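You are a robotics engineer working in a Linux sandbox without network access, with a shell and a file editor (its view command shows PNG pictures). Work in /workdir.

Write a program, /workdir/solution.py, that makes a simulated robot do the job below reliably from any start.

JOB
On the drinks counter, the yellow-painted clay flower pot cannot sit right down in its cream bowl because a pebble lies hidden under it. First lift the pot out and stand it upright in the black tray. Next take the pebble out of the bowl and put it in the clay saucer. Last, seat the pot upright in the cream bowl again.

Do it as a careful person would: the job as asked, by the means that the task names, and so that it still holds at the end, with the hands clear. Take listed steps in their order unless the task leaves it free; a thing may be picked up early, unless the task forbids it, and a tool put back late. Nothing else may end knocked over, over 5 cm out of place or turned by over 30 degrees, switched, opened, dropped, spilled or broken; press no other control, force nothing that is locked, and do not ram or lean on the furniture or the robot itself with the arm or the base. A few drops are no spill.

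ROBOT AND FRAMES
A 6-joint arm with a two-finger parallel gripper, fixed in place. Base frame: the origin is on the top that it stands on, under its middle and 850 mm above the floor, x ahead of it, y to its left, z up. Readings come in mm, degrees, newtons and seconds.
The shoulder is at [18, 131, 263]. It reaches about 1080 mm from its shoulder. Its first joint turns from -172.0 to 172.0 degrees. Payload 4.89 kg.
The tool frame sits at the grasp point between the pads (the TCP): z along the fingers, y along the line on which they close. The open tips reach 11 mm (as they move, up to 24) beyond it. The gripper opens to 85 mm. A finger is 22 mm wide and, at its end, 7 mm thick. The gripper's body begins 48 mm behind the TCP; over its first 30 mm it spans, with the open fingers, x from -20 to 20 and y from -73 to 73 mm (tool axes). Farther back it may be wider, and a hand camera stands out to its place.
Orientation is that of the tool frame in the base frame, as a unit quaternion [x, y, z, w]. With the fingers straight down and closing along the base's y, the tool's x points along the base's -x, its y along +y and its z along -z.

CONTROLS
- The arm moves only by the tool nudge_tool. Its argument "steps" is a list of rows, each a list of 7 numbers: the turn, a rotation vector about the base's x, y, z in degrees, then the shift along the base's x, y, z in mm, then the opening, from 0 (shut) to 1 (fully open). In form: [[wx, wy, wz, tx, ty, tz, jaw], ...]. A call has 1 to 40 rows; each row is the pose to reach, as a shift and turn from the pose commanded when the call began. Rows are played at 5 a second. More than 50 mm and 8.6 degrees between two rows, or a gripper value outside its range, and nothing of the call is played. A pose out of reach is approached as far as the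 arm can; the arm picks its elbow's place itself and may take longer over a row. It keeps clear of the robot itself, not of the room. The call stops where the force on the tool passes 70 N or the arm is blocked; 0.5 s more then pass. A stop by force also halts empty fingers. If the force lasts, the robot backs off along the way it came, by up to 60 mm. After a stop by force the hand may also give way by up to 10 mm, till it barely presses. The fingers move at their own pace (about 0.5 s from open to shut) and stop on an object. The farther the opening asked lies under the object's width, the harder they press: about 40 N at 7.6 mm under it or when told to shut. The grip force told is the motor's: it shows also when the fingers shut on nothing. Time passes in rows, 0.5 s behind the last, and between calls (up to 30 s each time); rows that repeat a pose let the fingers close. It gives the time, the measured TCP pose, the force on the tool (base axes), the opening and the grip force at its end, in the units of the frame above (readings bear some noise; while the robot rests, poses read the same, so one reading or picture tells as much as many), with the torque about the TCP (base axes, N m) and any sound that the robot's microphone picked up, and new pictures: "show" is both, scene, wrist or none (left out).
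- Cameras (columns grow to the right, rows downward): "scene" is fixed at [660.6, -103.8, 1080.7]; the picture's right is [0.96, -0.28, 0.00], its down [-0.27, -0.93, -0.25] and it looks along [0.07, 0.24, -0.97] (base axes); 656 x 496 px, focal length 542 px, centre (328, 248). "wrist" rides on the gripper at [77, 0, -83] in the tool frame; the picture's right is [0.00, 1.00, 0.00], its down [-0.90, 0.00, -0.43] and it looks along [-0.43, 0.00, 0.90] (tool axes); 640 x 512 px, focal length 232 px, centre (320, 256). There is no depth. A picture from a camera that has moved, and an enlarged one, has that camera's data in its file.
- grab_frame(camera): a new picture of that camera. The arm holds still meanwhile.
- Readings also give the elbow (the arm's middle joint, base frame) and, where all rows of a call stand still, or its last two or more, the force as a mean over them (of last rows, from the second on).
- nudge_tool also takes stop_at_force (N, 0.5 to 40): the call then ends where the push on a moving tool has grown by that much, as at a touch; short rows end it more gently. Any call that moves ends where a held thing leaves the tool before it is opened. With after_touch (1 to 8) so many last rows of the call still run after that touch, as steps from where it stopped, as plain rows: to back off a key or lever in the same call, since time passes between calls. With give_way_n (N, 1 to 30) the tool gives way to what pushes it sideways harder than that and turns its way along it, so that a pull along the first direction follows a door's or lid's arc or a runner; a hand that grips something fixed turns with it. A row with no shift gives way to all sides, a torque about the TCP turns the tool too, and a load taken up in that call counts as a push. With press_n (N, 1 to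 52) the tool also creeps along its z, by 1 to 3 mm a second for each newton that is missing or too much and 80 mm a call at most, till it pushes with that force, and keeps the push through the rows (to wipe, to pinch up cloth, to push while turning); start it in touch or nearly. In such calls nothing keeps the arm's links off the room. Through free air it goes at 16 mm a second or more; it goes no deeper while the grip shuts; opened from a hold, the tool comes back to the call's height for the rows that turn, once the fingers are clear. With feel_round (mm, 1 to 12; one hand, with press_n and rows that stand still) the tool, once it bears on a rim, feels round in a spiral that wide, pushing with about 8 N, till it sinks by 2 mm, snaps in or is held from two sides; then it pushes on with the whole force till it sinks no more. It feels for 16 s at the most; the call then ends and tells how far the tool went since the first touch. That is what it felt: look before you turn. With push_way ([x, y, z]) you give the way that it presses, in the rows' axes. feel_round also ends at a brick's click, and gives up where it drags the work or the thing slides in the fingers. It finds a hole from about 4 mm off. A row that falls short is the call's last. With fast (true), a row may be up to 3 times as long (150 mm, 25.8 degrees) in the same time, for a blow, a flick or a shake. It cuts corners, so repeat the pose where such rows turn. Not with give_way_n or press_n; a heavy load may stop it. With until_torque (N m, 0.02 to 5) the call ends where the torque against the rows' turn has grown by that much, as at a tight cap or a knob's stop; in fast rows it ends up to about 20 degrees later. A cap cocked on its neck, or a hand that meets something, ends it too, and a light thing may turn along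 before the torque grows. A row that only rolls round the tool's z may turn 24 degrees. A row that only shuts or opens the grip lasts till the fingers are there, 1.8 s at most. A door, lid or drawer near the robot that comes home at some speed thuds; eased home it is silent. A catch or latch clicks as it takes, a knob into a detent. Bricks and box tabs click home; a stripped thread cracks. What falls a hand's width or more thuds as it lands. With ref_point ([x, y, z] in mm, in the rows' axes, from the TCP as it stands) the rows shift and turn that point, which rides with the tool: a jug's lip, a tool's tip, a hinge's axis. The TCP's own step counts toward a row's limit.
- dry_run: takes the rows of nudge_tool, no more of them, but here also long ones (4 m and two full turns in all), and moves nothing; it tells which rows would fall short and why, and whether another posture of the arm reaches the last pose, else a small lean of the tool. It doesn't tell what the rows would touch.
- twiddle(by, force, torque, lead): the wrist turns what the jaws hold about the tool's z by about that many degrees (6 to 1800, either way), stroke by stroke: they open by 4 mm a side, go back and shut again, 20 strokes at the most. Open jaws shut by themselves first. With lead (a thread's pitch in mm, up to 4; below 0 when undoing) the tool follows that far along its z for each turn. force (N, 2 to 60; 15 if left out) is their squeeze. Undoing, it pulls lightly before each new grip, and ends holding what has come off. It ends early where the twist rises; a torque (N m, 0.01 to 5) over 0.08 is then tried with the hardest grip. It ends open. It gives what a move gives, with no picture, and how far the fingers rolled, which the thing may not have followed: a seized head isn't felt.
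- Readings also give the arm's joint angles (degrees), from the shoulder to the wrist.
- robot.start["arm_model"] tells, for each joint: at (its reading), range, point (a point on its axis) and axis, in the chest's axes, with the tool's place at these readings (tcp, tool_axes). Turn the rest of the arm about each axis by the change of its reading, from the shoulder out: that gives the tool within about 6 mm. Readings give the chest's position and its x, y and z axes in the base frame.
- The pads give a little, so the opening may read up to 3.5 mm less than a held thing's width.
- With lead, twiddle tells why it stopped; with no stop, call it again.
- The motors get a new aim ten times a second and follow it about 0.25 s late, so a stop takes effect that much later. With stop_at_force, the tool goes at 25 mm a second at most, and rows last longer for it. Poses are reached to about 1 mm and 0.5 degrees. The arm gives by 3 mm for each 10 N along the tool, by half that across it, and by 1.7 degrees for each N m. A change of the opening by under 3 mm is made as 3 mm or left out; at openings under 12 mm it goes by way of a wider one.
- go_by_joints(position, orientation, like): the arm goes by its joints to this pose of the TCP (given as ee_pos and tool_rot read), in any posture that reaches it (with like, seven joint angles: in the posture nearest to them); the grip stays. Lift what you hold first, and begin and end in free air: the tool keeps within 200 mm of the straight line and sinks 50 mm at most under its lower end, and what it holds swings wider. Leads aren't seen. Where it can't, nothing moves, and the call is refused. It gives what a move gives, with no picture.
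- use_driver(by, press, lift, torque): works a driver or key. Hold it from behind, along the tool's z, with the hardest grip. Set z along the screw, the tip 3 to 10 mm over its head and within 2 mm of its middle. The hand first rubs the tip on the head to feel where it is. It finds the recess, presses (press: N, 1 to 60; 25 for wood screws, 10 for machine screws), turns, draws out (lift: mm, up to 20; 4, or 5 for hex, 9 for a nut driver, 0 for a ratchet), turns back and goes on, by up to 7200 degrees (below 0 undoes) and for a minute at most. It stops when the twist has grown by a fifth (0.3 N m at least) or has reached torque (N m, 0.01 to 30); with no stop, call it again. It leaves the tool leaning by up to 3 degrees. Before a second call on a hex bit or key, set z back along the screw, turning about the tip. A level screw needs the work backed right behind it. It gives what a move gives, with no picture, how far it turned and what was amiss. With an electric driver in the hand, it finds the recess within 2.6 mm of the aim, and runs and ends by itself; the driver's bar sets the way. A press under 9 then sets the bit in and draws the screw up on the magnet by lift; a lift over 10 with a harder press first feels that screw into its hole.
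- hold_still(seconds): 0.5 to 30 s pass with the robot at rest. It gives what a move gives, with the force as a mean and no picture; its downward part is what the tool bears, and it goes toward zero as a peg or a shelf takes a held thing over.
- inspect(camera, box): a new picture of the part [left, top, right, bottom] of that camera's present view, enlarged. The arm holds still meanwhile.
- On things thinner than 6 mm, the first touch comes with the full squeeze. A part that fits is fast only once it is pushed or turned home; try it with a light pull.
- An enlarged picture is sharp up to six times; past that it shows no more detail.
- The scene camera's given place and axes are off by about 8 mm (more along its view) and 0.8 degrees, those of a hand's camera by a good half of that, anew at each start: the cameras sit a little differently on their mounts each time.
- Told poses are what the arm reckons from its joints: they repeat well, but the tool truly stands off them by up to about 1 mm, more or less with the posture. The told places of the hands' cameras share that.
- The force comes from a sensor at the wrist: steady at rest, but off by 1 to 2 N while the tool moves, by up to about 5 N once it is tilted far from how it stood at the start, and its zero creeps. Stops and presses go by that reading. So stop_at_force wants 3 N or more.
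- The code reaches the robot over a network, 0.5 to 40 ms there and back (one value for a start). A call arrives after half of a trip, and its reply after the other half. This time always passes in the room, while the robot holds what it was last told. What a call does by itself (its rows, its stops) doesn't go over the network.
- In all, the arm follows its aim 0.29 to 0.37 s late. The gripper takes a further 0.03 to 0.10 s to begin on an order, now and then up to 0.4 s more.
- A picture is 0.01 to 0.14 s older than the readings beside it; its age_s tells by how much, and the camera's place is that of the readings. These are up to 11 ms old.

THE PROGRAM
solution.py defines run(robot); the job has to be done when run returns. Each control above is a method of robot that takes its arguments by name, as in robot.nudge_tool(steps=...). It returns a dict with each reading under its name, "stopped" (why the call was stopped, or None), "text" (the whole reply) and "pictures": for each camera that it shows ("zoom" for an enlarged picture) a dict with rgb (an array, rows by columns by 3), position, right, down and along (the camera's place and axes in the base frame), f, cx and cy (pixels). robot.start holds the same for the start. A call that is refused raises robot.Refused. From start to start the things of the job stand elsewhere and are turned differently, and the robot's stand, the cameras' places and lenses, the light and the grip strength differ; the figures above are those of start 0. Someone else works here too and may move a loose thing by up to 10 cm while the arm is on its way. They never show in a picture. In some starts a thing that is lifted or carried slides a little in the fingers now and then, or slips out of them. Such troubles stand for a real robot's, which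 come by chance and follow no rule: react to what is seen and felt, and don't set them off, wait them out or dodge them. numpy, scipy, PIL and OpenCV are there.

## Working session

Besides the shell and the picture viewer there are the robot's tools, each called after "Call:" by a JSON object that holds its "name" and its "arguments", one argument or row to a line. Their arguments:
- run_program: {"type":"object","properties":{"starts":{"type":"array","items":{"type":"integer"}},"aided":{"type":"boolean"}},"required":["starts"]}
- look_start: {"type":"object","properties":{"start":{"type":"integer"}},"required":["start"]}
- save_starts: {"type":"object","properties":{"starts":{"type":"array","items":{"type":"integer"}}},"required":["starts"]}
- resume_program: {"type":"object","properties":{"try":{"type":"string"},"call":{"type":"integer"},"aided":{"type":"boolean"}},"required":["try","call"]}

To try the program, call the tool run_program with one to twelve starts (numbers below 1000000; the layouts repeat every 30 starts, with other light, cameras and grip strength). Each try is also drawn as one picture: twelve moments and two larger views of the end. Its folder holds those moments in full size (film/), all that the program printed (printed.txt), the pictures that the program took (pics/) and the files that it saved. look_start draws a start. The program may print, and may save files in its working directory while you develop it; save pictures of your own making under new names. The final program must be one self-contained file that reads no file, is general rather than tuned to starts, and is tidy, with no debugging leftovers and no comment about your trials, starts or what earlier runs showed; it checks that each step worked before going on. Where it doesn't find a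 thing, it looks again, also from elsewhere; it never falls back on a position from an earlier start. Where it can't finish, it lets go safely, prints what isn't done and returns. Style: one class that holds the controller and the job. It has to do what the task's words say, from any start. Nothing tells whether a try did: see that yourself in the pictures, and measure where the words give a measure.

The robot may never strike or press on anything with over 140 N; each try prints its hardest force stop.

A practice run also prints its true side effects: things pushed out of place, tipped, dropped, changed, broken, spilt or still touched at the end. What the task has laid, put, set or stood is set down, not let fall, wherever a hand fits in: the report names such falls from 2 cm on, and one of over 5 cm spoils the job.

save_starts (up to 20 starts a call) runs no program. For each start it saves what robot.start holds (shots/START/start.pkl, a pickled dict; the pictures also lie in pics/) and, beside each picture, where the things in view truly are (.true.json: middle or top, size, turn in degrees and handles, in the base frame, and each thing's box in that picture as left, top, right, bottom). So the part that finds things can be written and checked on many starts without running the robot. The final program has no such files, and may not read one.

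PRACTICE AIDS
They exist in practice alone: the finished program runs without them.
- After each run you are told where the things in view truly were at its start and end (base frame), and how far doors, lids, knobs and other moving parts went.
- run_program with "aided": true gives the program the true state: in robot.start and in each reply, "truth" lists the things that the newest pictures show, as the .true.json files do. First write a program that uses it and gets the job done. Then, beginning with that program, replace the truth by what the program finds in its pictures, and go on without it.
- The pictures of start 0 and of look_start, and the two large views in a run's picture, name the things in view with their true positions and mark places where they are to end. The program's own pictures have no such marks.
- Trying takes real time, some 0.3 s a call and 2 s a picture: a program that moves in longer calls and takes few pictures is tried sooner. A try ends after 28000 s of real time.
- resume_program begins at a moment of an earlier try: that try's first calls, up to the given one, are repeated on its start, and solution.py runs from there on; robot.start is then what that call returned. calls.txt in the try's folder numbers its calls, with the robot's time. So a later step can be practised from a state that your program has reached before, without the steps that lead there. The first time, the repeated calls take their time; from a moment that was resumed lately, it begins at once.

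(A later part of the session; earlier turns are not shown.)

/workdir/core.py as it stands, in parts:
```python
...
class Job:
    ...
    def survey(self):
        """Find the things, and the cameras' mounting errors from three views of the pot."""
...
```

```bash
cd /workdir
cut -c1-190 runs/007_start10/log.txt | sed 's/^\([0-9]*\) /\1 /' | grep -v 'travel>move' | head -90
```

```text
   [1] measure pot s True [743.9  82.6  90.8] lean 20.4 ERR [ 20.9   3.6 -16.2] tilt 20 yaw -89.0 ev0.97,0.28,0.21 s1.00a1.00  
   [1] measure saucer s True [973.1 127.6  50. ] ERR [22.1  6.6] tilt 0 yaw 80.0 ev0.97,0.50,0.28 s1.00a1.00  
   [1] measure tray s True [416.8  28.1  55. ] yaw 157 ERR [24.8  8.1] tilt 0 yaw 157.0 ev1.01,0.29,0.15 s1.00a1.00  
   [1] measure_kettle kettle  [492.9  14.1  30. ] yaw 0 ev1.20,1.01,0.89 ev1.20,0.60  
   [3] measure pot w True [704.4  57.4  94.5] lean 34.5 ERR [-18.6 -21.6 -12.5] tilt 20 yaw -89.0 ev1.10 s1.00a1.00  
   [5] measure pot w True [696.2  78.   85.7] lean 20.6 ERR [-26.8  -1.  -21.3] tilt 20 yaw -89.0 ev1.10 s1.00a0.96  
   [7] measure pot w True [732.5  89.5  94.5] lean 30.2 ERR [  9.5  10.5 -12.5] tilt 20 yaw -89.0 ev1.01 s1.00a1.00  
   [8] fit_pot pot  [725.6  77.1  97.2] lean 21.0 ERR [ 2.6 -1.9 -9.8] tilt 20 yaw -89.0 s1.00a0.98  [ 2.  -0.9 -4.5  0.1 -0.1 -0. ]
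   [8] measure saucer s True [973.1 127.6  50. ] ERR [22.1  6.6] tilt 0 yaw 80.0 ev0.97,0.43,0.28 s1.00a1.00  
   [8] measure_kettle kettle  [ 873.9 -198.9   30. ] yaw 165 ERR [15.9 11.1] tilt 0 yaw 180.0 ev1.57,0.98,0.96 ev2.10,0.50  
   [10] measure pot w True [725.3  77.7  94.6] lean 19.6 ERR [  2.3  -1.3 -12.4] tilt 20 yaw -89.0 ev1.10,0.10 s1.00a1.00  
   [12] measure pot w True [724.   84.2  97.7] lean 19.3 ERR [ 1.   5.2 -9.3] tilt 20 yaw -89.0 ev1.01,0.30 s1.00a0.94  
   [12] fit_pot pot  [725.   81.   99.4] lean 20.9 ERR [ 2.   2.  -7.6] tilt 20 yaw -89.0 s1.00a0.94  
   [12] measure tray w True [403.7  23.4  54.8] yaw 157 ERR [11.7  3.4] tilt 0 yaw 157.0 ev0.66,0.22,0.14 s0.58a1.00  
13 pick_pot>set_gap 25.3 [696.9, 77.3, 272.1] F [0.8, -0.5, -1.5] gap 45.9 0.2 q [98, -13] ['mean force: [0.81, -0.56, -1.45]']
16 pick_pot>move 30.1 [713.0, 135.8, 135.4] F [-0.1, -0.7, -1.1] gap 45.9 0.1 q [108, 1] 
17 pick_pot>set_gap 31.5 [712.4, 134.4, 140.6] F [-3.3, -5.3, 9.4] gap 8.2 38.2 q [108, 2] ['mean force: [-2.62, -3.86, 5.99]']
18 pick_pot>move 32.7 [712.6, 135.9, 155.6] F [0.3, -2.0, -4.2] gap 7.1 38.8 q [107, 1] 
   [19] measure_held_pot pot w  [732.9  88.4 107.2] lean 21.5 ERR [  6.9  -0.6 -11.8] tilt 21 yaw -84.0 s0.52a1.00 [ -2.  -54.3   2.7] 
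20 put_pot>move 35.5 [748.6, 149.2, 203.8] F [-0.4, 0.6, -2.5] gap 7.1 38.5 q [80, 4] 
   [22] measure_held_pot pot w  [403.7  23.3 121.9] lean 0.7 ERR [  2.7  -2.7 -12.1] tilt 2 yaw -83.0 s0.52a1.00 [ -2.4 -54.7   2.6] 
   [22] measure tray w False [403.7  23.4  54.8] yaw 157 ERR [11.7  3.4] tilt 0 yaw 157.0 ev0.54,0.19,0.15 s0.50a0.71 s0.08a0.00 s0.19a0.00  
   [23] measure tray s True [416.8  27.8  55. ] yaw 157 ERR [24.8  7.8] tilt 0 yaw 157.0 ev0.43,0.23,0.19 s0.50a0.96  
   [25] measure_held_pot pot w  [417.1  28.5 122.9] lean 0.2 ERR [  2.1  -2.5 -12.1] tilt 2 yaw -83.0 s0.52a1.00 [ -2.  -54.1   2.7] 
   [25] measure tray w False [416.8  27.8  55. ] yaw 157 ERR [24.8  7.8] tilt 0 yaw 157.0 ev0.59,0.22,0.19 s0.52a0.60 s0.50a0.25 s0.12a0.00  
   [26] measure tray s True [417.3  28.4  55. ] yaw 157 ERR [25.3  8.4] tilt 0 yaw 157.0 ev0.50,0.21,0.19 s0.52a0.92  
27 put_pot>move 42.9 [413.5, 82.1, 167.7] F [-0.2, -0.6, -2.1] gap 7.1 38.5 q [139, -2] 
28 put_pot>move 44.7 [414.3, 81.6, 142.2] F [0.0, -0.2, -2.1] gap 7.1 38.6 q [140, -2] 
   [29] measure_held_pot pot w  [418.2  26.9  95.3] lean 0.3 ERR [  3.2  -3.1 -12.7] tilt 2 yaw -83.0 s0.52a1.00 [ -2.6 -54.8   3.9] 
   [29] measure tray w False [417.3  28.4  55. ] yaw 157 ERR [25.3  8.4] tilt 0 yaw 157.0 ev0.55,0.22,0.17 s0.50a0.58 s0.42a0.25 s0.46a0.32  
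   [30] measure tray s True [417.5  28.2  55. ] yaw 157 ERR [25.5  8.2] tilt 0 yaw 157.0 ev0.47,0.21,0.17 s0.56a0.93  
31 put_pot>move 46.0 [413.2, 82.1, 142.1] F [-0.4, 0.0, -3.0] gap 7.1 38.8 q [141, -2] 
32 put_pot>set_down>move 49.5 [413.2, 83.2, 122.9] F [0.3, -0.4, -2.2] gap 7.1 38.9 q [142, -2] ['stopped in row 14: the force on the tool changed by as much as was asked; the commanded po']
33 put_pot>release>set_gap 50.7 [413.2, 83.2, 122.9] F [-0.5, 0.0, 0.6] gap 36.4 0.1 q [142, -2] ['mean force: [-0.27, -0.14, 0.16]']
34 put_pot>release>move 52.9 [413.3, 94.1, 181.3] F [-0.7, 0.5, -0.1] gap 36.4 0.1 q [137, -1] 
   [36] measure pot w True [414.5  31.3  80.3] lean 2.3 ERR [ 0.5 -1.7 -6.7] tilt 0 yaw -84.0 ev1.10,0.12 s1.00a1.00  
   [38] measure pot w True [415.2  33.1  79. ] lean 0.4 ERR [ 1.2  0.1 -8. ] tilt 0 yaw -84.0 ev1.10,0.16 s1.00a1.00  
   [38] fit_pot pot  [413.7  32.3  80.9] lean 1.7 ERR [-0.3 -0.7 -6.1] tilt 0 yaw -84.0 s1.00a1.00  
   [38] measure tray w True [396.8  19.3  54.8] yaw 158 ERR [ 4.8 -0.7] tilt 0 yaw 157.0 ev0.63 s0.46a0.77  
   [39] measure bowl s True [763.5  87.5  90. ] ERR [21.5  7.5] tilt 0 yaw -90.0 ev1.10,0.35,0.12 s1.00a1.00  
   [41] measure bowl w True [743.6  80.7  89.3] ERR [1.6 0.7] tilt 0 yaw -90.0 ev0.96 s0.90a1.00  
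   [43] measure pebble w True [746.7  85.2  45.4] yaw 91 ERR [-0.3 -1.8 -0.6] tilt 0 yaw -88.0 ev1.17,0.37,0.36 s1.00a0.98  
   [43] measure bowl w True [742.6  80.2  87.9] ERR [0.6 0.2] tilt 0 yaw -90.0 ev0.87,0.17 s0.81a1.00  
44 pick_pebble>set_gap 66.7 [738.9, 117.1, 138.1] F [0.0, 0.7, 0.4] gap 54.4 0.1 q [88, -95] ['mean force: [0.05, 0.71, 0.26]']
   [46] measure pebble w True [742.2  86.7  45.5] yaw 14 ERR [-4.8 -0.3 -0.5] tilt 0 yaw -88.0 ev0.92,0.37,0.36 s1.00a0.56  
47 pick_pebble>move 76.7 [744.4, 86.7, 120.3] F [0.0, 0.3, -0.6] gap 54.4 0.1 q [84, 5] 
48 pick_pebble>move 85.3 [742.5, 85.9, 116.3] F [0.6, -0.2, -1.3] gap 54.4 0.1 q [91, 103] 
49 pick_pebble>move 90.5 [741.8, 86.3, 114.2] F [0.0, 0.3, -0.8] gap 54.4 0.0 q [94, 161] 
50 pick_pebble>move 93.2 [740.7, 86.9, 68.9] F [-0.1, 0.7, -1.1] gap 54.4 0.1 q [95, 162] 
51 pick_pebble>move 94.6 [741.3, 85.9, 68.2] F [0.1, 0.3, 3.0] gap 51.3 4.1 q [95, 162] ['stopped in row 5: the force on the tool changed by as much as was asked; the commanded pos']
!! Setback: the fingers did not get down beside the pebble
52 back_off>set_gap 95.6 [741.1, 86.0, 68.2] F [1.2, 0.0, 2.8] gap 51.3 3.3 q [95, 162] ['mean force: [1.19, 0.02, 3.09]']
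53 back_off>move 97.9 [737.5, 86.1, 136.3] F [-0.1, 0.0, -1.7] gap 50.0 0.1 q [94, 162] 
   [56] measure pebble w True [747.   84.6  45.4] yaw 90 ERR [-0.  -3.4 -0.6] tilt 0 yaw -89.0 ev1.03,0.38,0.37 s1.00a1.00  
   [56] measure bowl w True [742.6  81.   87.9] ERR [0.6 1. ] tilt 0 yaw -90.0 ev0.86,0.11 s0.83a1.00  
57 pick_pebble>set_gap 109.0 [740.0, 107.1, 143.5] F [-0.1, 0.5, -1.0] gap 54.1 0.0 q [88, -100] ['mean force: [-0.04, 0.65, -0.98]']
   [59] measure pebble w True [750.5  82.6  45.4] yaw 106 ERR [ 3.5 -5.4 -0.6] tilt 0 yaw -89.0 ev0.91,0.37,0.37 s1.00a0.79  
60 pick_pebble>move 112.4 [750.0, 82.5, 113.8] F [-0.6, 0.9, -0.5] gap 54.1 0.1 q [88, -110] 
61 pick_pebble>move 114.8 [750.4, 82.4, 69.2] F [0.0, 0.6, -0.5] gap 54.1 0.1 q [89, -110] 
62 pick_pebble>move 116.6 [750.8, 82.5, 64.5] F [0.5, 0.6, -0.8] gap 54.1 0.1 q [89, -110] ['stopped in row 6: the force on the tool changed by as much as was asked; the commanded pos']
!! Setback: the fingers did not get down beside the pebble
63 back_off>set_gap 117.7 [750.7, 82.5, 64.7] F [0.5, 0.7, -1.1] gap 54.1 0.0 q [89, -110] ['mean force: [0.59, 0.71, -0.92]']
64 back_off>move 119.9 [749.9, 82.6, 134.6] F [0.3, 0.4, -1.4] gap 54.1 0.0 q [87, -110] 
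   [66] measure pebble w True [748.3  84.6  45.4] yaw 90 ERR [ 0.3 -3.4 -0.6] tilt 0 yaw -89.0 ev1.05,0.38,0.37 s1.00a1.00  
   [66] measure bowl w True [743.9  81.   87.9] ERR [0.9 1. ] tilt 0 yaw -90.0 ev0.88,0.17 s0.81a1.00  
67 pick_pebble>set_gap 122.4 [748.7, 102.8, 144.2] F [0.2, 0.5, -0.3] gap 54.1 0.1 q [86, -100] ['mean force: [0.11, 0.54, -0.37]']
   [69] measure pebble w True [755.5  84.   45.5] yaw 124 ERR [ 7.5 -4.  -0.5] tilt 0 yaw -89.0 ev0.91,0.37,0.35 s1.00a0.54  
70 pick_pebble>move 127.3 [754.3, 83.6, 113.5] F [0.6, 0.1, -1.4] gap 54.1 0.0 q [93, -128] 
71 pick_pebble>move 129.7 [753.7, 84.5, 69.3] F [0.1, 0.4, -1.1] gap 54.1 0.0 q [94, -128] 
72 pick_pebble>move 131.5 [753.6, 84.5, 62.9] F [0.8, 0.0, -1.1] gap 54.1 0.1 q [94, -128] ['stopped in row 6: the force on the tool changed by as much as was asked; the commanded pos']
73 pick_pebble>set_gap 132.7 [753.6, 84.5, 63.2] F [0.5, 0.4, -0.3] gap 42.2 38.7 q [94, -128] ['mean force: [0.33, 0.29, -0.16]']
74 pick_pebble>move 135.2 [753.7, 84.4, 135.1] F [0.2, 0.3, -1.6] gap 42.2 38.8 q [92, -128] 
   [75] measure saucer s True [973.2 127.7  50. ] ERR [22.2  6.7] tilt 0 yaw 80.0 ev1.05 s1.00a1.00  
   [79] measure saucer w False [973.2 127.7  50. ] ERR [22.2  6.7] tilt 0 yaw 80.0 ev0.17,0.14,0.08 s0.23a0.00 s0.67a0.75 s0.00a0.00  
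   [79] measure saucer s False [973.2 127.7  50. ] ERR [22.2  6.7] tilt 0 yaw 80.0 ev0.31,0.24,0.18 s0.25a1.00 s0.00a0.00 s0.10a0.00  
!! Setback: the saucer is not to be seen
   [80] measure saucer s False [973.2 127.7  50. ] ERR [22.2  6.7] tilt 0 yaw 80.0 ev0.31,0.24,0.18 s0.25a1.00 s0.00a0.00 s0.10a0.00  
   [83] measure saucer w False [973.2 127.7  50. ] ERR [22.2  6.7] tilt 0 yaw 80.0 ev0.17,0.16,0.08 s0.23a0.00 s0.67a0.72 s0.17a0.00  
   [83] measure saucer s False [973.2 127.7  50. ] ERR [22.2  6.7] tilt 0 yaw 80.0 ev0.28,0.25,0.17 s0.23a1.00 s0.00a0.00 s0.00a0.00  
!! Setback: the saucer is not to be seen
!! Not done: put the pebble in the saucer; seat the pot in the bowl
```

```bash
cd /workdir && ls && cat build.py && wc -l src/*.py && cat src/p0.py src/p1.py
```

```text
build.py
col.py
core.py
dbg.py
hand.py
mont.py
my
pics
runs
shots
solution.py
src
start0
summ.py
t1.py
t2.py
t3.py
t4.py
t5.py
vw.py
import sys
s=''.join(open(f'src/p{k}.py').read() for k in ['0','1','2','3','4'])
open('core.py','w').write(s)
if len(sys.argv)>1 and sys.argv[1]=='dev': s+='\n\n'+open('dbg.py').read()
if len(sys.argv)>1: open('solution.py','w').write(s)
  169 src/p0.py
   87 src/p1.py
  233 src/p2.py
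  129 src/p3.py
  310 src/p4.py
  928 total
"""Stand the flower pot in the tray, put the pebble in the saucer, seat the pot in its bowl.

Lengths are in mm, in the base frame. A pose is a pair: position and rotation matrix.
The scene camera tells roughly where things are; the wrist camera measures them just
before each grip and each set-down, and again afterwards to check the step.
"""
import collections
import itertools

import cv2
import numpy as np
from scipy.optimize import least_squares
from scipy.spatial import cKDTree
from scipy.spatial.transform import Rotation

UP = np.array([0.0, 0.0, 1.0])
COUNTER = 30.0          # height of the counter top
FULL_GAP = 85.0
CAMERA_PLACE = np.array([77.0, 0.0, -83.0])     # wrist camera, tool frame
CAMERA_AXIS = np.array([-0.3, 0.0, 0.954])      # a line of sight that passes the fingers
POT_RADIUS, POT_HEIGHT, POT_FOOT = 60.0, 107.0, 38.0
BOWL_RADIUS, BOWL_TOP, BOWL_FLOOR = 71.0, COUNTER + 60, COUNTER + 4
SAUCER_RADIUS, SAUCER_TOP, SAUCER_FLOOR = 68.0, COUNTER + 20, COUNTER + 7
TRAY_HALF, TRAY_TOP, TRAY_FLOOR = (110.0, 70.0), COUNTER + 25, COUNTER + 3
PEBBLE_HALF = np.array([31.5, 20.5, 11.5])
WALL_RADIUS, WALL_FLARE, GRIP_DEPTH = 56.5, 3.0, 12.0   # where and how the pot's wall is pinched
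POT_SEAT = BOWL_FLOOR + 4       # height of the seated pot's foot
PEBBLE_SQUEEZE = 12.0           # opening asked to hold the pebble
EMPTY_GAP = {"pot": 2.0, "pebble": 19.0}      # fingers closer than this have lost the thing


def unit(v):
    v = np.asarray(v, float)
    return v / np.maximum(np.linalg.norm(v, axis=-1, keepdims=True), 1e-9)


def flat(v):
    return np.asarray(v, float) * [1, 1, 0]


def norm(v):
    return np.linalg.norm(v, axis=-1)


def ramp(x, zero, one):
    return np.clip((x - zero) / (one - zero), 0, 1)


def turn(vector):
    """Rotation matrix of a rotation vector in degrees."""
    return Rotation.from_rotvec(vector, degrees=True).as_matrix()


def turn_between(start, end):
    """Rotation vector in degrees that takes one orientation to another."""
    return Rotation.from_matrix(end @ start.T).as_rotvec(degrees=True)


def angle(a, b):
    return np.degrees(np.arccos(np.clip(unit(a) @ unit(b), -1, 1)))


def swing(a, b):
    """The shortest rotation that takes direction a to direction b."""
    return turn(unit(np.cross(a, b)) * angle(a, b))


def ring(radius, z=0.0, count=48):
    """Points round a level circle, or an ellipse if two radii are given."""
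    t = np.arange(count) * 2 * np.pi / count
    return np.c_[np.c_[np.cos(t), np.sin(t)] * radius, np.full(count, z)]


def rectangle(half, z=0.0):
    """Points round a level rectangle, leaving out its rounded corners."""
    a, b = half
    s, t = np.linspace(-0.85, 0.85, 14), np.linspace(-0.75, 0.75, 10)
    points = [(a, b * k) for k in t] + [(-a * k, b) for k in s]
    points += [(-x, -y) for x, y in points]
    return np.c_[points, np.full(len(points), z)]


def grid(centre, half, step):
    """A level square of points."""
    s = np.arange(-(half // step), half // step + 1) * step
    return centre + np.array([(x, y, 0) for x in s for y in s], float)


def place(pose, points):
    return pose[0] + np.asarray(points, float) @ pose[1].T


def compose(outer, inner):
    return place(outer, inner[0]), outer[1] @ inner[1]


def invert(pose):
    return -pose[0] @ pose[1], pose[1].T


def shifted(pose, by):
    return pose[0] + by, pose[1]


def rim_patches(outline, margin, colour, core):
    """A thing seen from above: its colour just inside the outline, and not just outside."""
    outward = unit(flat(np.cross(np.roll(outline, -1, 0) - np.roll(outline, 1, 0), UP)))[::2]
    outline = outline[::2]
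    return [Patch(colour, 1, outline - margin * outward, 0.5, 4),
            Patch(colour, 0, outline + 1.3 * margin * outward, 0.5, 4),
            Patch(core, 1, 0.55 * outline, 0.1, 12)]


def cone(lower, upper, rings, count=24):
    """Points on a cone's wall between two (radius, height) pairs."""
    return np.vstack([ring(r, z, count) for r, z in np.linspace(lower, upper, rings)])


# Points of a thing that should (wanted 1) or should not (0) show a colour class. With
# facing, only the points of a round wall count whose cosine to the camera is in that range.
Patch = collections.namedtuple("Patch", "colour wanted points weight strictness facing",
                               defaults=[None])

# Things in their own frames. The origin is the middle of the rim; for the pebble it is
# its middle, and for the kettle the middle of its foot.
KETTLE_HANDLE = np.array([(-128, 0, z) for z in range(70, 190, 20)]
                         + [(x, 0, z) for x in (-110, -90) for z in (58, 195)], float)
PATCHES = {
    "pot": rim_patches(ring(POT_RADIUS), 8, "clay", "hollow"),
    "saucer": rim_patches(ring(SAUCER_RADIUS), 10, "clay", "shallow"),
    "bowl": rim_patches(ring(BOWL_RADIUS), 8, "cream", "cream"),
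    "tray": rim_patches(rectangle(TRAY_HALF), 10, "black", "black"),
    "pebble": [Patch("stone", 1, ring(0.7 * PEBBLE_HALF[:2], 3, 16), 0.5, 3),
               Patch("stone", 0, ring(PEBBLE_HALF[:2] + 9, 0, 20), 0.5, 3),
               Patch("turquoise", 1, ring(4, 11, 5), 0.4, 1)],
    "kettle": [Patch("cream", 1, cone((73, 40), (58, 190), 4), 1.0, 2.5, (0.0, 1.0)),
               Patch("cream", 0, cone((84, 60), (69, 180), 3), 1.5, 2.5, (-0.2, 0.2)),
               Patch("cold", 1, np.vstack([ring(48, 212, 12), ring(25, 218, 4)]), 0.3, 3),
               Patch("black", 1, KETTLE_HANDLE, 0.15, 2)],
}
# The curves whose outermost points make a thing's silhouette, and the channel that drops there.
OUTLINES = {
    "pot": ("clay_edge", [ring(POT_RADIUS)]),
    "saucer": ("saucer_edge", [ring(SAUCER_RADIUS), ring(58, COUNTER - SAUCER_TOP)]),
    "bowl": ("cream_edge", [ring(BOWL_RADIUS), ring(60, -30)]),
    "tray": ("cold_edge", [rectangle(TRAY_HALF), rectangle((104, 64), COUNTER - TRAY_TOP)]),
    "pebble": ("stone_edge", [ring(PEBBLE_HALF[:2])]),
}
# Points on each thing's surface, for keeping the arm clear of it.
BODIES = {
    "pot": np.vstack([cone((POT_RADIUS - 1, -24), (POT_RADIUS, 0), 2),
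                      cone((POT_FOOT, -POT_HEIGHT), (51, -45), 3)]),
    "saucer": ring(SAUCER_RADIUS, 3),
    "bowl": cone((60, -30), (BOWL_RADIUS + 1, 1), 2, 36),
    "tray": rectangle(TRAY_HALF),
    "pebble": np.vstack([ring(PEBBLE_HALF[:2], 0, 12), ring(10, -PEBBLE_HALF[2], 4)]),
    "kettle": np.vstack([cone((79, 20), (60, 212), 14, 36), ring(40, 222, 16), ring(18, 238, 8),
                         ring(89, 22), ring(16, 45, 6) + [-56, 96, 0], [(78, 0, 212)],
                         *(KETTLE_HANDLE + offset for offset in ring(14, 8, 6))]),
}
HEIGHTS = {"saucer": SAUCER_TOP, "bowl": BOWL_TOP, "tray": TRAY_TOP,
           "pebble": BOWL_FLOOR + PEBBLE_HALF[2], "kettle": COUNTER}


class Setback(Exception):
    """A step did not go as planned; the job looks again and repeats it."""


class Job:
    """The controller and the job."""

    def __init__(self, robot):
        self.robot = robot
        self.things = {}            # name -> pose, as last measured
        self.camera_errors = dict(wrist=np.zeros(6), scene=np.zeros(6))
        self.calibrated = False
        self.holding = None
        self.jaw = 1.0
        self.in_hand = None         # pose of the held thing in the tool frame
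        self.note(robot.start)
        self.read_arm_model(robot.start)

    # ---------------------------------------------------------------- moving

    def note(self, reply):
        """Keep the readings of a reply."""
        if "ee_pos" in reply:
            self.pose = (np.array(reply["ee_pos"], float),
                         Rotation.from_quat(reply["tool_rot"]).as_matrix())
            self.gap = reply["finger_gap"]
            self.force = np.array(reply["contact_force"], float)
            if self.holding:
                self.things[self.holding] = compose(self.pose, self.in_hand)
        return reply

    def path(self, start, end, step):
        """Poses along a straight line, turning the way that the last joint's range allows."""
        change = self.arm_spheres(end)[2] - self.arm_spheres(start)[2]
        yaw = UP * (change[0] - change[5])
        rest = turn_between(start[1], turn(-yaw) @ end[1])
        degrees = max(norm(yaw + rest), norm(turn_between(start[1], end[1])))
        span = max(norm(end[0] - start[0]) / step, degrees / min(7.0, step / 4), 1e-3)
        share = np.linspace(0, 1, int(np.ceil(span)) + 1)[1:, None]
        if span > 2 and step > 10:      # ease in and out
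            speed = np.r_[0.4, np.ones(int(np.ceil(span))), 0.6, 0.25]
            share = (np.cumsum(speed) / speed.sum())[:, None]
        return (start[0] + share * (end[0] - start[0]),
                turn(share * yaw) @ turn(share * rest) @ start[1])

    def move(self, target, step=42.0, touch=None):
        """Go straight to a pose at step mm a row. With touch (N), tells whether it met something."""
        positions, rotations = self.path(self.pose, target, step)
        options = dict(stop_at_force=touch) if touch else {}
        for k in range(0, len(positions), 40):
            rows = np.c_[turn_between(self.pose[1], rotations[k:k + 40]),
                         positions[k:k + 40] - self.pose[0]]
            reply = self.note(self.robot.nudge_tool(
                steps=[[*row, self.jaw] for row in rows.tolist()], **options))
            self.check_hold()
            if reply["stopped"]:
                if touch and "force" in reply["stopped"]:
                    return True
                raise Setback(reply["stopped"])
        return False

    def set_gap(self, gap):
        self.jaw = float(np.clip(gap / FULL_GAP, 0, 1))
        self.note(self.robot.nudge_tool(steps=[[0, 0, 0, 0, 0, 0, self.jaw]] * 2))

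    def check_hold(self):
        if self.holding and self.gap < EMPTY_GAP[self.holding]:
            name, self.holding = self.holding, None
            raise Setback(f"the {name} slipped out of the fingers")

    def travel(self, target):
        """Go to a pose by the shortest of a few routes that keeps the arm and its load clear."""
        start, step = self.pose, 24.0 if self.holding else 42.0
        routes = [[target]]
        sideways = unit(np.cross(UP, target[0] - start[0]))
        for rise in (0, 40, 90, 150, 220):
            top = max(start[0][2], target[0][2]) + rise
            first, last = (shifted(pose, UP * (top - pose[0][2])) for pose in (start, target))
            positions, rotations = self.path(first, last, 10.0)
            middle = positions[len(positions) // 2], rotations[len(positions) // 2]
            routes += [[first, last, target]]
            routes += [[first, shifted(middle, aside * sideways), last, target] for aside in (-80, 80)]

        def cost(route):
            legs = list(zip([start] + route, route))
            poses = [np.concatenate(part) for part in zip(*(self.path(a, b, 10.0) for a, b in legs))]
            return (self.strain(poses, tips=True, room=25).max()
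                    + 0.02 * sum(norm(b[0] - a[0]) for a, b in legs))

        for pose in min(routes, key=cost):
            if norm(pose[0] - self.pose[0]) > 1 or norm(turn_between(self.pose[1], pose[1])) > 0.5:
                self.move(pose, step)
```

```bash
cd /workdir && cat src/p2.py
```

```text
    # ---------------------------------------------------------------- pictures

    def make_view(self, camera, picture):
        """A picture with its colour classes, camera data and the part not hidden by the robot."""
        view = dict(camera=camera, position=np.array(picture["position"], float),
                    axes=np.array([picture["right"], picture["down"], picture["along"]]).T,
                    f=picture["f"], centre=np.array([picture["cx"], picture["cy"]]) - 0.5,
                    mount=self.pose[1] if camera == "wrist" else np.eye(3), tool=self.pose)
        view["open"] = np.ones(picture["rgb"].shape[:2], np.uint8)
        if camera == "wrist":
            for part in self.finger_parts():
                self.hide(view, place(self.pose, part), 3)
        else:
            for centre, radius in zip(*self.arm_spheres(self.pose)[:2]):
                self.hide(view, centre + ring(radius + 15, 0, 12))

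        rgb = cv2.GaussianBlur(picture["rgb"].astype(np.float32), (0, 0), 1.0)
        r, g, b = np.log(rgb + 6).transpose(2, 0, 1)
        red, warm = r + b - 2 * g, r - b
        usable = (view["open"] > 0) & (rgb.max(axis=2) < 245)
        plain = usable & (np.abs(red - np.median(red[usable & (red < 0.2)])) < 0.09)
        brown = rgb[..., 0] - rgb[..., 2]
        wood = plain & (brown >= np.percentile(brown[plain], 88))
        clipped_pink = ramp(rgb[..., 0], 238, 252) * ramp(rgb[..., 0] - rgb[..., 1], 8, 25)
        red = red - np.median(red[wood]) + 0.12 * clipped_pink
        warm, light = warm - np.median(warm[wood]), g - np.median(g[wood])

        clay = ramp(red, 0.07, 0.14) * ramp(red, 0.75, 0.55) * ramp(warm, -0.35, -0.2)
        cold = ramp(warm, -0.36, -0.46)
        hollow = ramp(red - 0.25 * light, 0.2, 0.3)
        view.update(
            red=red, warm=warm, light=light,
            clay=clay, hollow=clay * hollow, shallow=clay * (1 - hollow),
            cold=cold, black=cold * ramp(light, 0.3, 0.1),
            stone=ramp(warm, -0.22, -0.32) * ramp(light, -0.35, -0.2) * ramp(light, 0.5, 0.35),
            turquoise=cv2.dilate(ramp(warm, -0.8, -1.0) * ramp(red, -0.05, -0.15)
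                                 * ramp(light, -0.3, -0.1), np.ones((9, 9))),
            stone_edge=2.5 * light,
            cream=ramp(warm, -0.15, -0.28) * ramp(light, -0.05, 0.2) * ramp(red, 0.12, 0.06),
            clay_edge=np.clip(red, 0, 0.22) / 0.22 * ramp(warm, -0.5, -0.3),
            saucer_edge=2 * np.clip(red, 0, 0.2) + np.clip(light, -0.3, 0.7),
            cold_edge=ramp(warm, -0.15, -0.6),
            cream_edge=np.clip(light - warm, 0, 1.3) / 1.1)
        return view

    def camera_pose(self, view, errors=None):
        """Where the camera truly is, given the errors of its mounting."""
        error = (errors or self.camera_errors)[view["camera"]]
        return (view["position"] + view["mount"] @ error[:3],
                turn(view["mount"] @ error[3:]) @ view["axes"])

    def project(self, view, points, errors=None):
        position, axes = self.camera_pose(view, errors)
        local = (points - position.astype(points.dtype)) @ axes.astype(points.dtype)
        scale = view["f"] / np.maximum(local[..., 2:], 1)
        return local[..., :2] * scale + view["centre"].astype(points.dtype)

    def hide(self, view, points, margin=0):
        """Mark what lies behind the hull of these points as not seen."""
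        pixels = np.clip(self.project(view, points), -9000, 9000)
        hull = cv2.convexHull(np.round(pixels).astype(np.int32))
        cv2.fillConvexPoly(view["open"], hull, 0)
        if margin:
            cv2.polylines(view["open"], [hull], True, 0, 2 * margin)

    def without_pot(self, view):
        """The same view with the pot counted as hiding what is behind it."""
        view = dict(view, open=view["open"].copy())
        if "pot" in self.things:
            self.hide(view, place(self.things["pot"], BODIES["pot"] * [1.05, 1.05, 1.02]), 2)
        return view

    @staticmethod
    def sample(view, channel, pixels):
        """A channel's values at an array (rows x columns x 2) of pixels; 0 off the picture."""
        pixels = np.clip(pixels, -9000, 9000).astype(np.float32)
        image = view[channel].astype(np.float32, copy=False)
        return np.vstack([cv2.remap(image, pixels[k:k + 30000], None, cv2.INTER_LINEAR)
                          for k in range(0, len(pixels), 30000)])

    # ---------------------------------------------------------------- finding and measuring

    def search(self, name, views, centres, rotations):
        """Try a thing at all these poses and give the best few, with their evidence.

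        What is seen and has the right colour counts for a pose, the wrong colour against it.
        """
        centres = np.asarray(centres, np.float32)
        scores = np.zeros((len(rotations), len(centres)))
        for view, (k, rotation), patch in itertools.product(views, enumerate(rotations),
                                                            PATCHES[name]):
            points = centres[:, None] + (patch.points @ rotation.T).astype(np.float32)
            pixels = self.project(view, points)
            counted = self.sample(view, "open", pixels)
            if patch.facing:
                normals = unit(flat(patch.points)) @ rotation.T
                cosine = unit(view["position"] - centres) @ normals.T
                counted *= (cosine > patch.facing[0]) & (cosine < patch.facing[1])
            wrong = np.abs(self.sample(view, patch.colour, pixels) - patch.wanted)
            scores[k] += patch.weight * (counted * (1 - patch.strictness * wrong)).mean(axis=1)
        best, which = scores.max(axis=0), scores.argmax(axis=0)
        found = []
        while len(found) < 3 and best.max() > 0.08:
            k = best.argmax()
            found.append((float(best[k]), (centres[k].astype(float), rotations[which[k]])))
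            best[norm(centres - centres[k]) < 40] = 0
        return found

    def find_edges(self, name, view, pose, reach, errors):
        """Look across the predicted silhouette, up to reach mm either way, for the true one.

        Gives the outline's points, their image normals, the edge pixels and how many
        points were in sight.
        """
        channel, curves = OUTLINES[name][0], np.array(OUTLINES[name][1])
        pixels = self.project(view, place(pose, curves), errors)
        tangent = np.roll(pixels[0], -1, 0) - np.roll(pixels[0], 1, 0)
        normal = unit(tangent[:, ::-1] * [1, -1])
        normal *= np.sign(np.sum(normal * (pixels[0] - pixels[0].mean(axis=0))))
        index = np.arange(len(normal))
        outermost = np.argmax((pixels * normal).sum(axis=2), axis=0)
        points, pixels = curves[outermost, index], pixels[outermost, index]

        distance = norm(pose[0] - view["position"])
        width = max(reach * view["f"] / distance, 2.5)
        offsets = np.arange(-width - 2, width + 2.01, 0.5)
        lines = pixels[:, None] + offsets[:, None] * normal[:, None]
        profile = self.sample(view, channel, lines)
        clear = self.sample(view, "open", lines) > 0.99
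        drop = (profile[:, :-8] - profile[:, 8:]) * (clear[:, :-8] & clear[:, 8:])
        if name == "pebble":        # lighter than its shadow, darker than the bowl
            drop = np.abs(drop)
        offsets = offsets[4:-4]
        peak = np.argmax(drop * (1 - 0.3 * (offsets / width) ** 2), axis=1)
        height = drop[index, peak]
        weight = np.maximum(drop - 0.6 * height[:, None], 0)
        weight *= np.abs(offsets - offsets[peak, None]) <= 2.5
        shift = weight @ offsets / np.maximum(weight.sum(axis=1), 1e-6)
        middle = len(offsets) // 2 + 4
        in_sight = clear[:, middle - 5:middle + 6].all(axis=1)
        good = in_sight & (height > 0.25)
        edges = pixels + shift[:, None] * normal
        return points[good], normal[good], edges[good], int(in_sight.sum())

    def fit(self, name, views, guess, freedom, reaches=(14, 8, 4, 3), calibrate=False):
        """Fit a thing's pose to its silhouettes, and with calibrate the cameras' errors too.

        freedom: how far the pose may be from the guess (x, y, z, then tilts and turn about
        its own axes). Gives the pose, the cameras' errors, and for the poorest view the
        share of the outline that was in sight and the share of that which agreed.
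        """
        mounting = [3, 3, 3, 0.3, 0.3, 0.3, 6, 6, 8, 0.5, 0.5, 0.5] if calibrate else []
        spread = np.maximum(np.r_[freedom, mounting, 0.5], 1e-3)      # last: blur of edges, px

        def unpack(x):
            x = x * spread
            errors = dict(wrist=x[6:12], scene=x[12:18]) if calibrate else self.camera_errors
            return (guess[0] + x[:3], guess[1] @ turn(x[3:6])), errors

        def misses(x):
            pose, errors = unpack(x)
            return [((self.project(view, place(pose, points), errors) - edges) * normal).sum(axis=1)
                    + x[-1] * spread[-1] for view, (points, normal, edges, _) in zip(views, matches)]

        def residuals(x):
            miss = np.concatenate(misses(x))
            return np.r_[np.sign(miss) * softness * np.sqrt(np.log1p((miss / softness) ** 2)), x]

        x = np.zeros(len(spread))
        for reach in reaches:
            pose, errors = unpack(x)
            matches = [self.find_edges(name, view, pose, reach, errors) for view in views]
            softness = max(1.0, reach / 4)
            x = least_squares(residuals, x, max_nfev=25).x
        seen, agreed = [], []
        pose, errors = unpack(x)
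        for view, miss, match in zip(views, misses(x), matches):
            tolerance = max(1.3, 2.5 * view["f"] / norm(pose[0] - view["position"]))
            seen.append(match[3] / len(OUTLINES[name][1][0]))
            agreed.append(np.sum(np.abs(miss) < tolerance) / max(match[3], 1))
        return pose, errors, min(seen), min(agreed)

    def look(self, *cameras):
        """New views from these cameras."""
        return [self.make_view(camera, self.note(self.robot.grab_frame(camera=camera))
                               ["pictures"][camera]) for camera in cameras]

    def measure(self, name, view, anywhere=False):
        """Find a thing in a view, near its last place or anywhere, and keep its pose."""
        if name != "pot":
            view = self.without_pot(view)
        if anywhere or name not in self.things:
            centres = grid(flat(self.shoulder) + [600, -150, 0], 750, 8)
            distance = norm(flat(centres - self.shoulder))
            centres = centres[(distance > 170) & (distance < 1200) & (centres[:, 0] > 100)]
        else:
            centres = grid(flat(self.things[name][0]), 140, 4 if name == "pebble" else 7)
        if name == "pot":
            leaning = [turn(lean) for lean in ring(20, 0, 6)] if view["camera"] == "wrist" else []
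            centres = np.vstack([centres + UP * (COUNTER + z) for z in (110, 130)])
            rotations, freedom = [np.eye(3)] + leaning, [15, 15, 10, 12, 12, 0]
        else:
            turns = range(0, 180, 10) if name in ("tray", "pebble") else [0]
            centres = centres + UP * HEIGHTS[name]
            rotations = [turn(UP * a) for a in turns]
            freedom = [10, 10, 0.5, 0, 0, 10 * (len(turns) > 1)]
        reaches = (5, 3, 2) if name == "pebble" else (14, 8, 4, 3)
        for evidence, guess in self.search(name, [view], centres, rotations):
            pose, _, seen, agreed = self.fit(name, [view], guess, freedom, reaches)
            if evidence > 0.45 * seen and seen > 0.3 and agreed > (0.5 if name == "pebble" else 0.75):
                self.things[name] = pose
                return True
        return False

    def measure_kettle(self, views):
        """The kettle stands beside the arm's way, so its place is needed too."""
        centres = grid(flat(self.shoulder) + [600, -300, COUNTER], 600, 14)
        found = self.search("kettle", views, centres, [turn(UP * a) for a in (-45, 0, 45)])
        if found:
            found = self.search("kettle", views, grid(found[0][1][0], 20, 3),
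                                [turn(UP * a) for a in range(0, 360, 15)])
            self.things["kettle"] = found[0][1]

    def measure_held_pot(self, view):
        """How the pot now sits in the fingers; it may have slid or swung in them."""
        for swung in (0, 12, -12, 25, -25):
            guess = compose(self.pose, compose((np.zeros(3), turn([0, swung, 0])), self.in_hand))
            pose, _, seen, agreed = self.fit("pot", [view], guess, [8, 8, 8, 10, 10, 0])
            if seen > 0.4 and agreed > 0.8:
                self.things["pot"], self.in_hand = pose, compose(invert(self.pose), pose)
                return
        raise Setback("the pot is not seen in the fingers")
```

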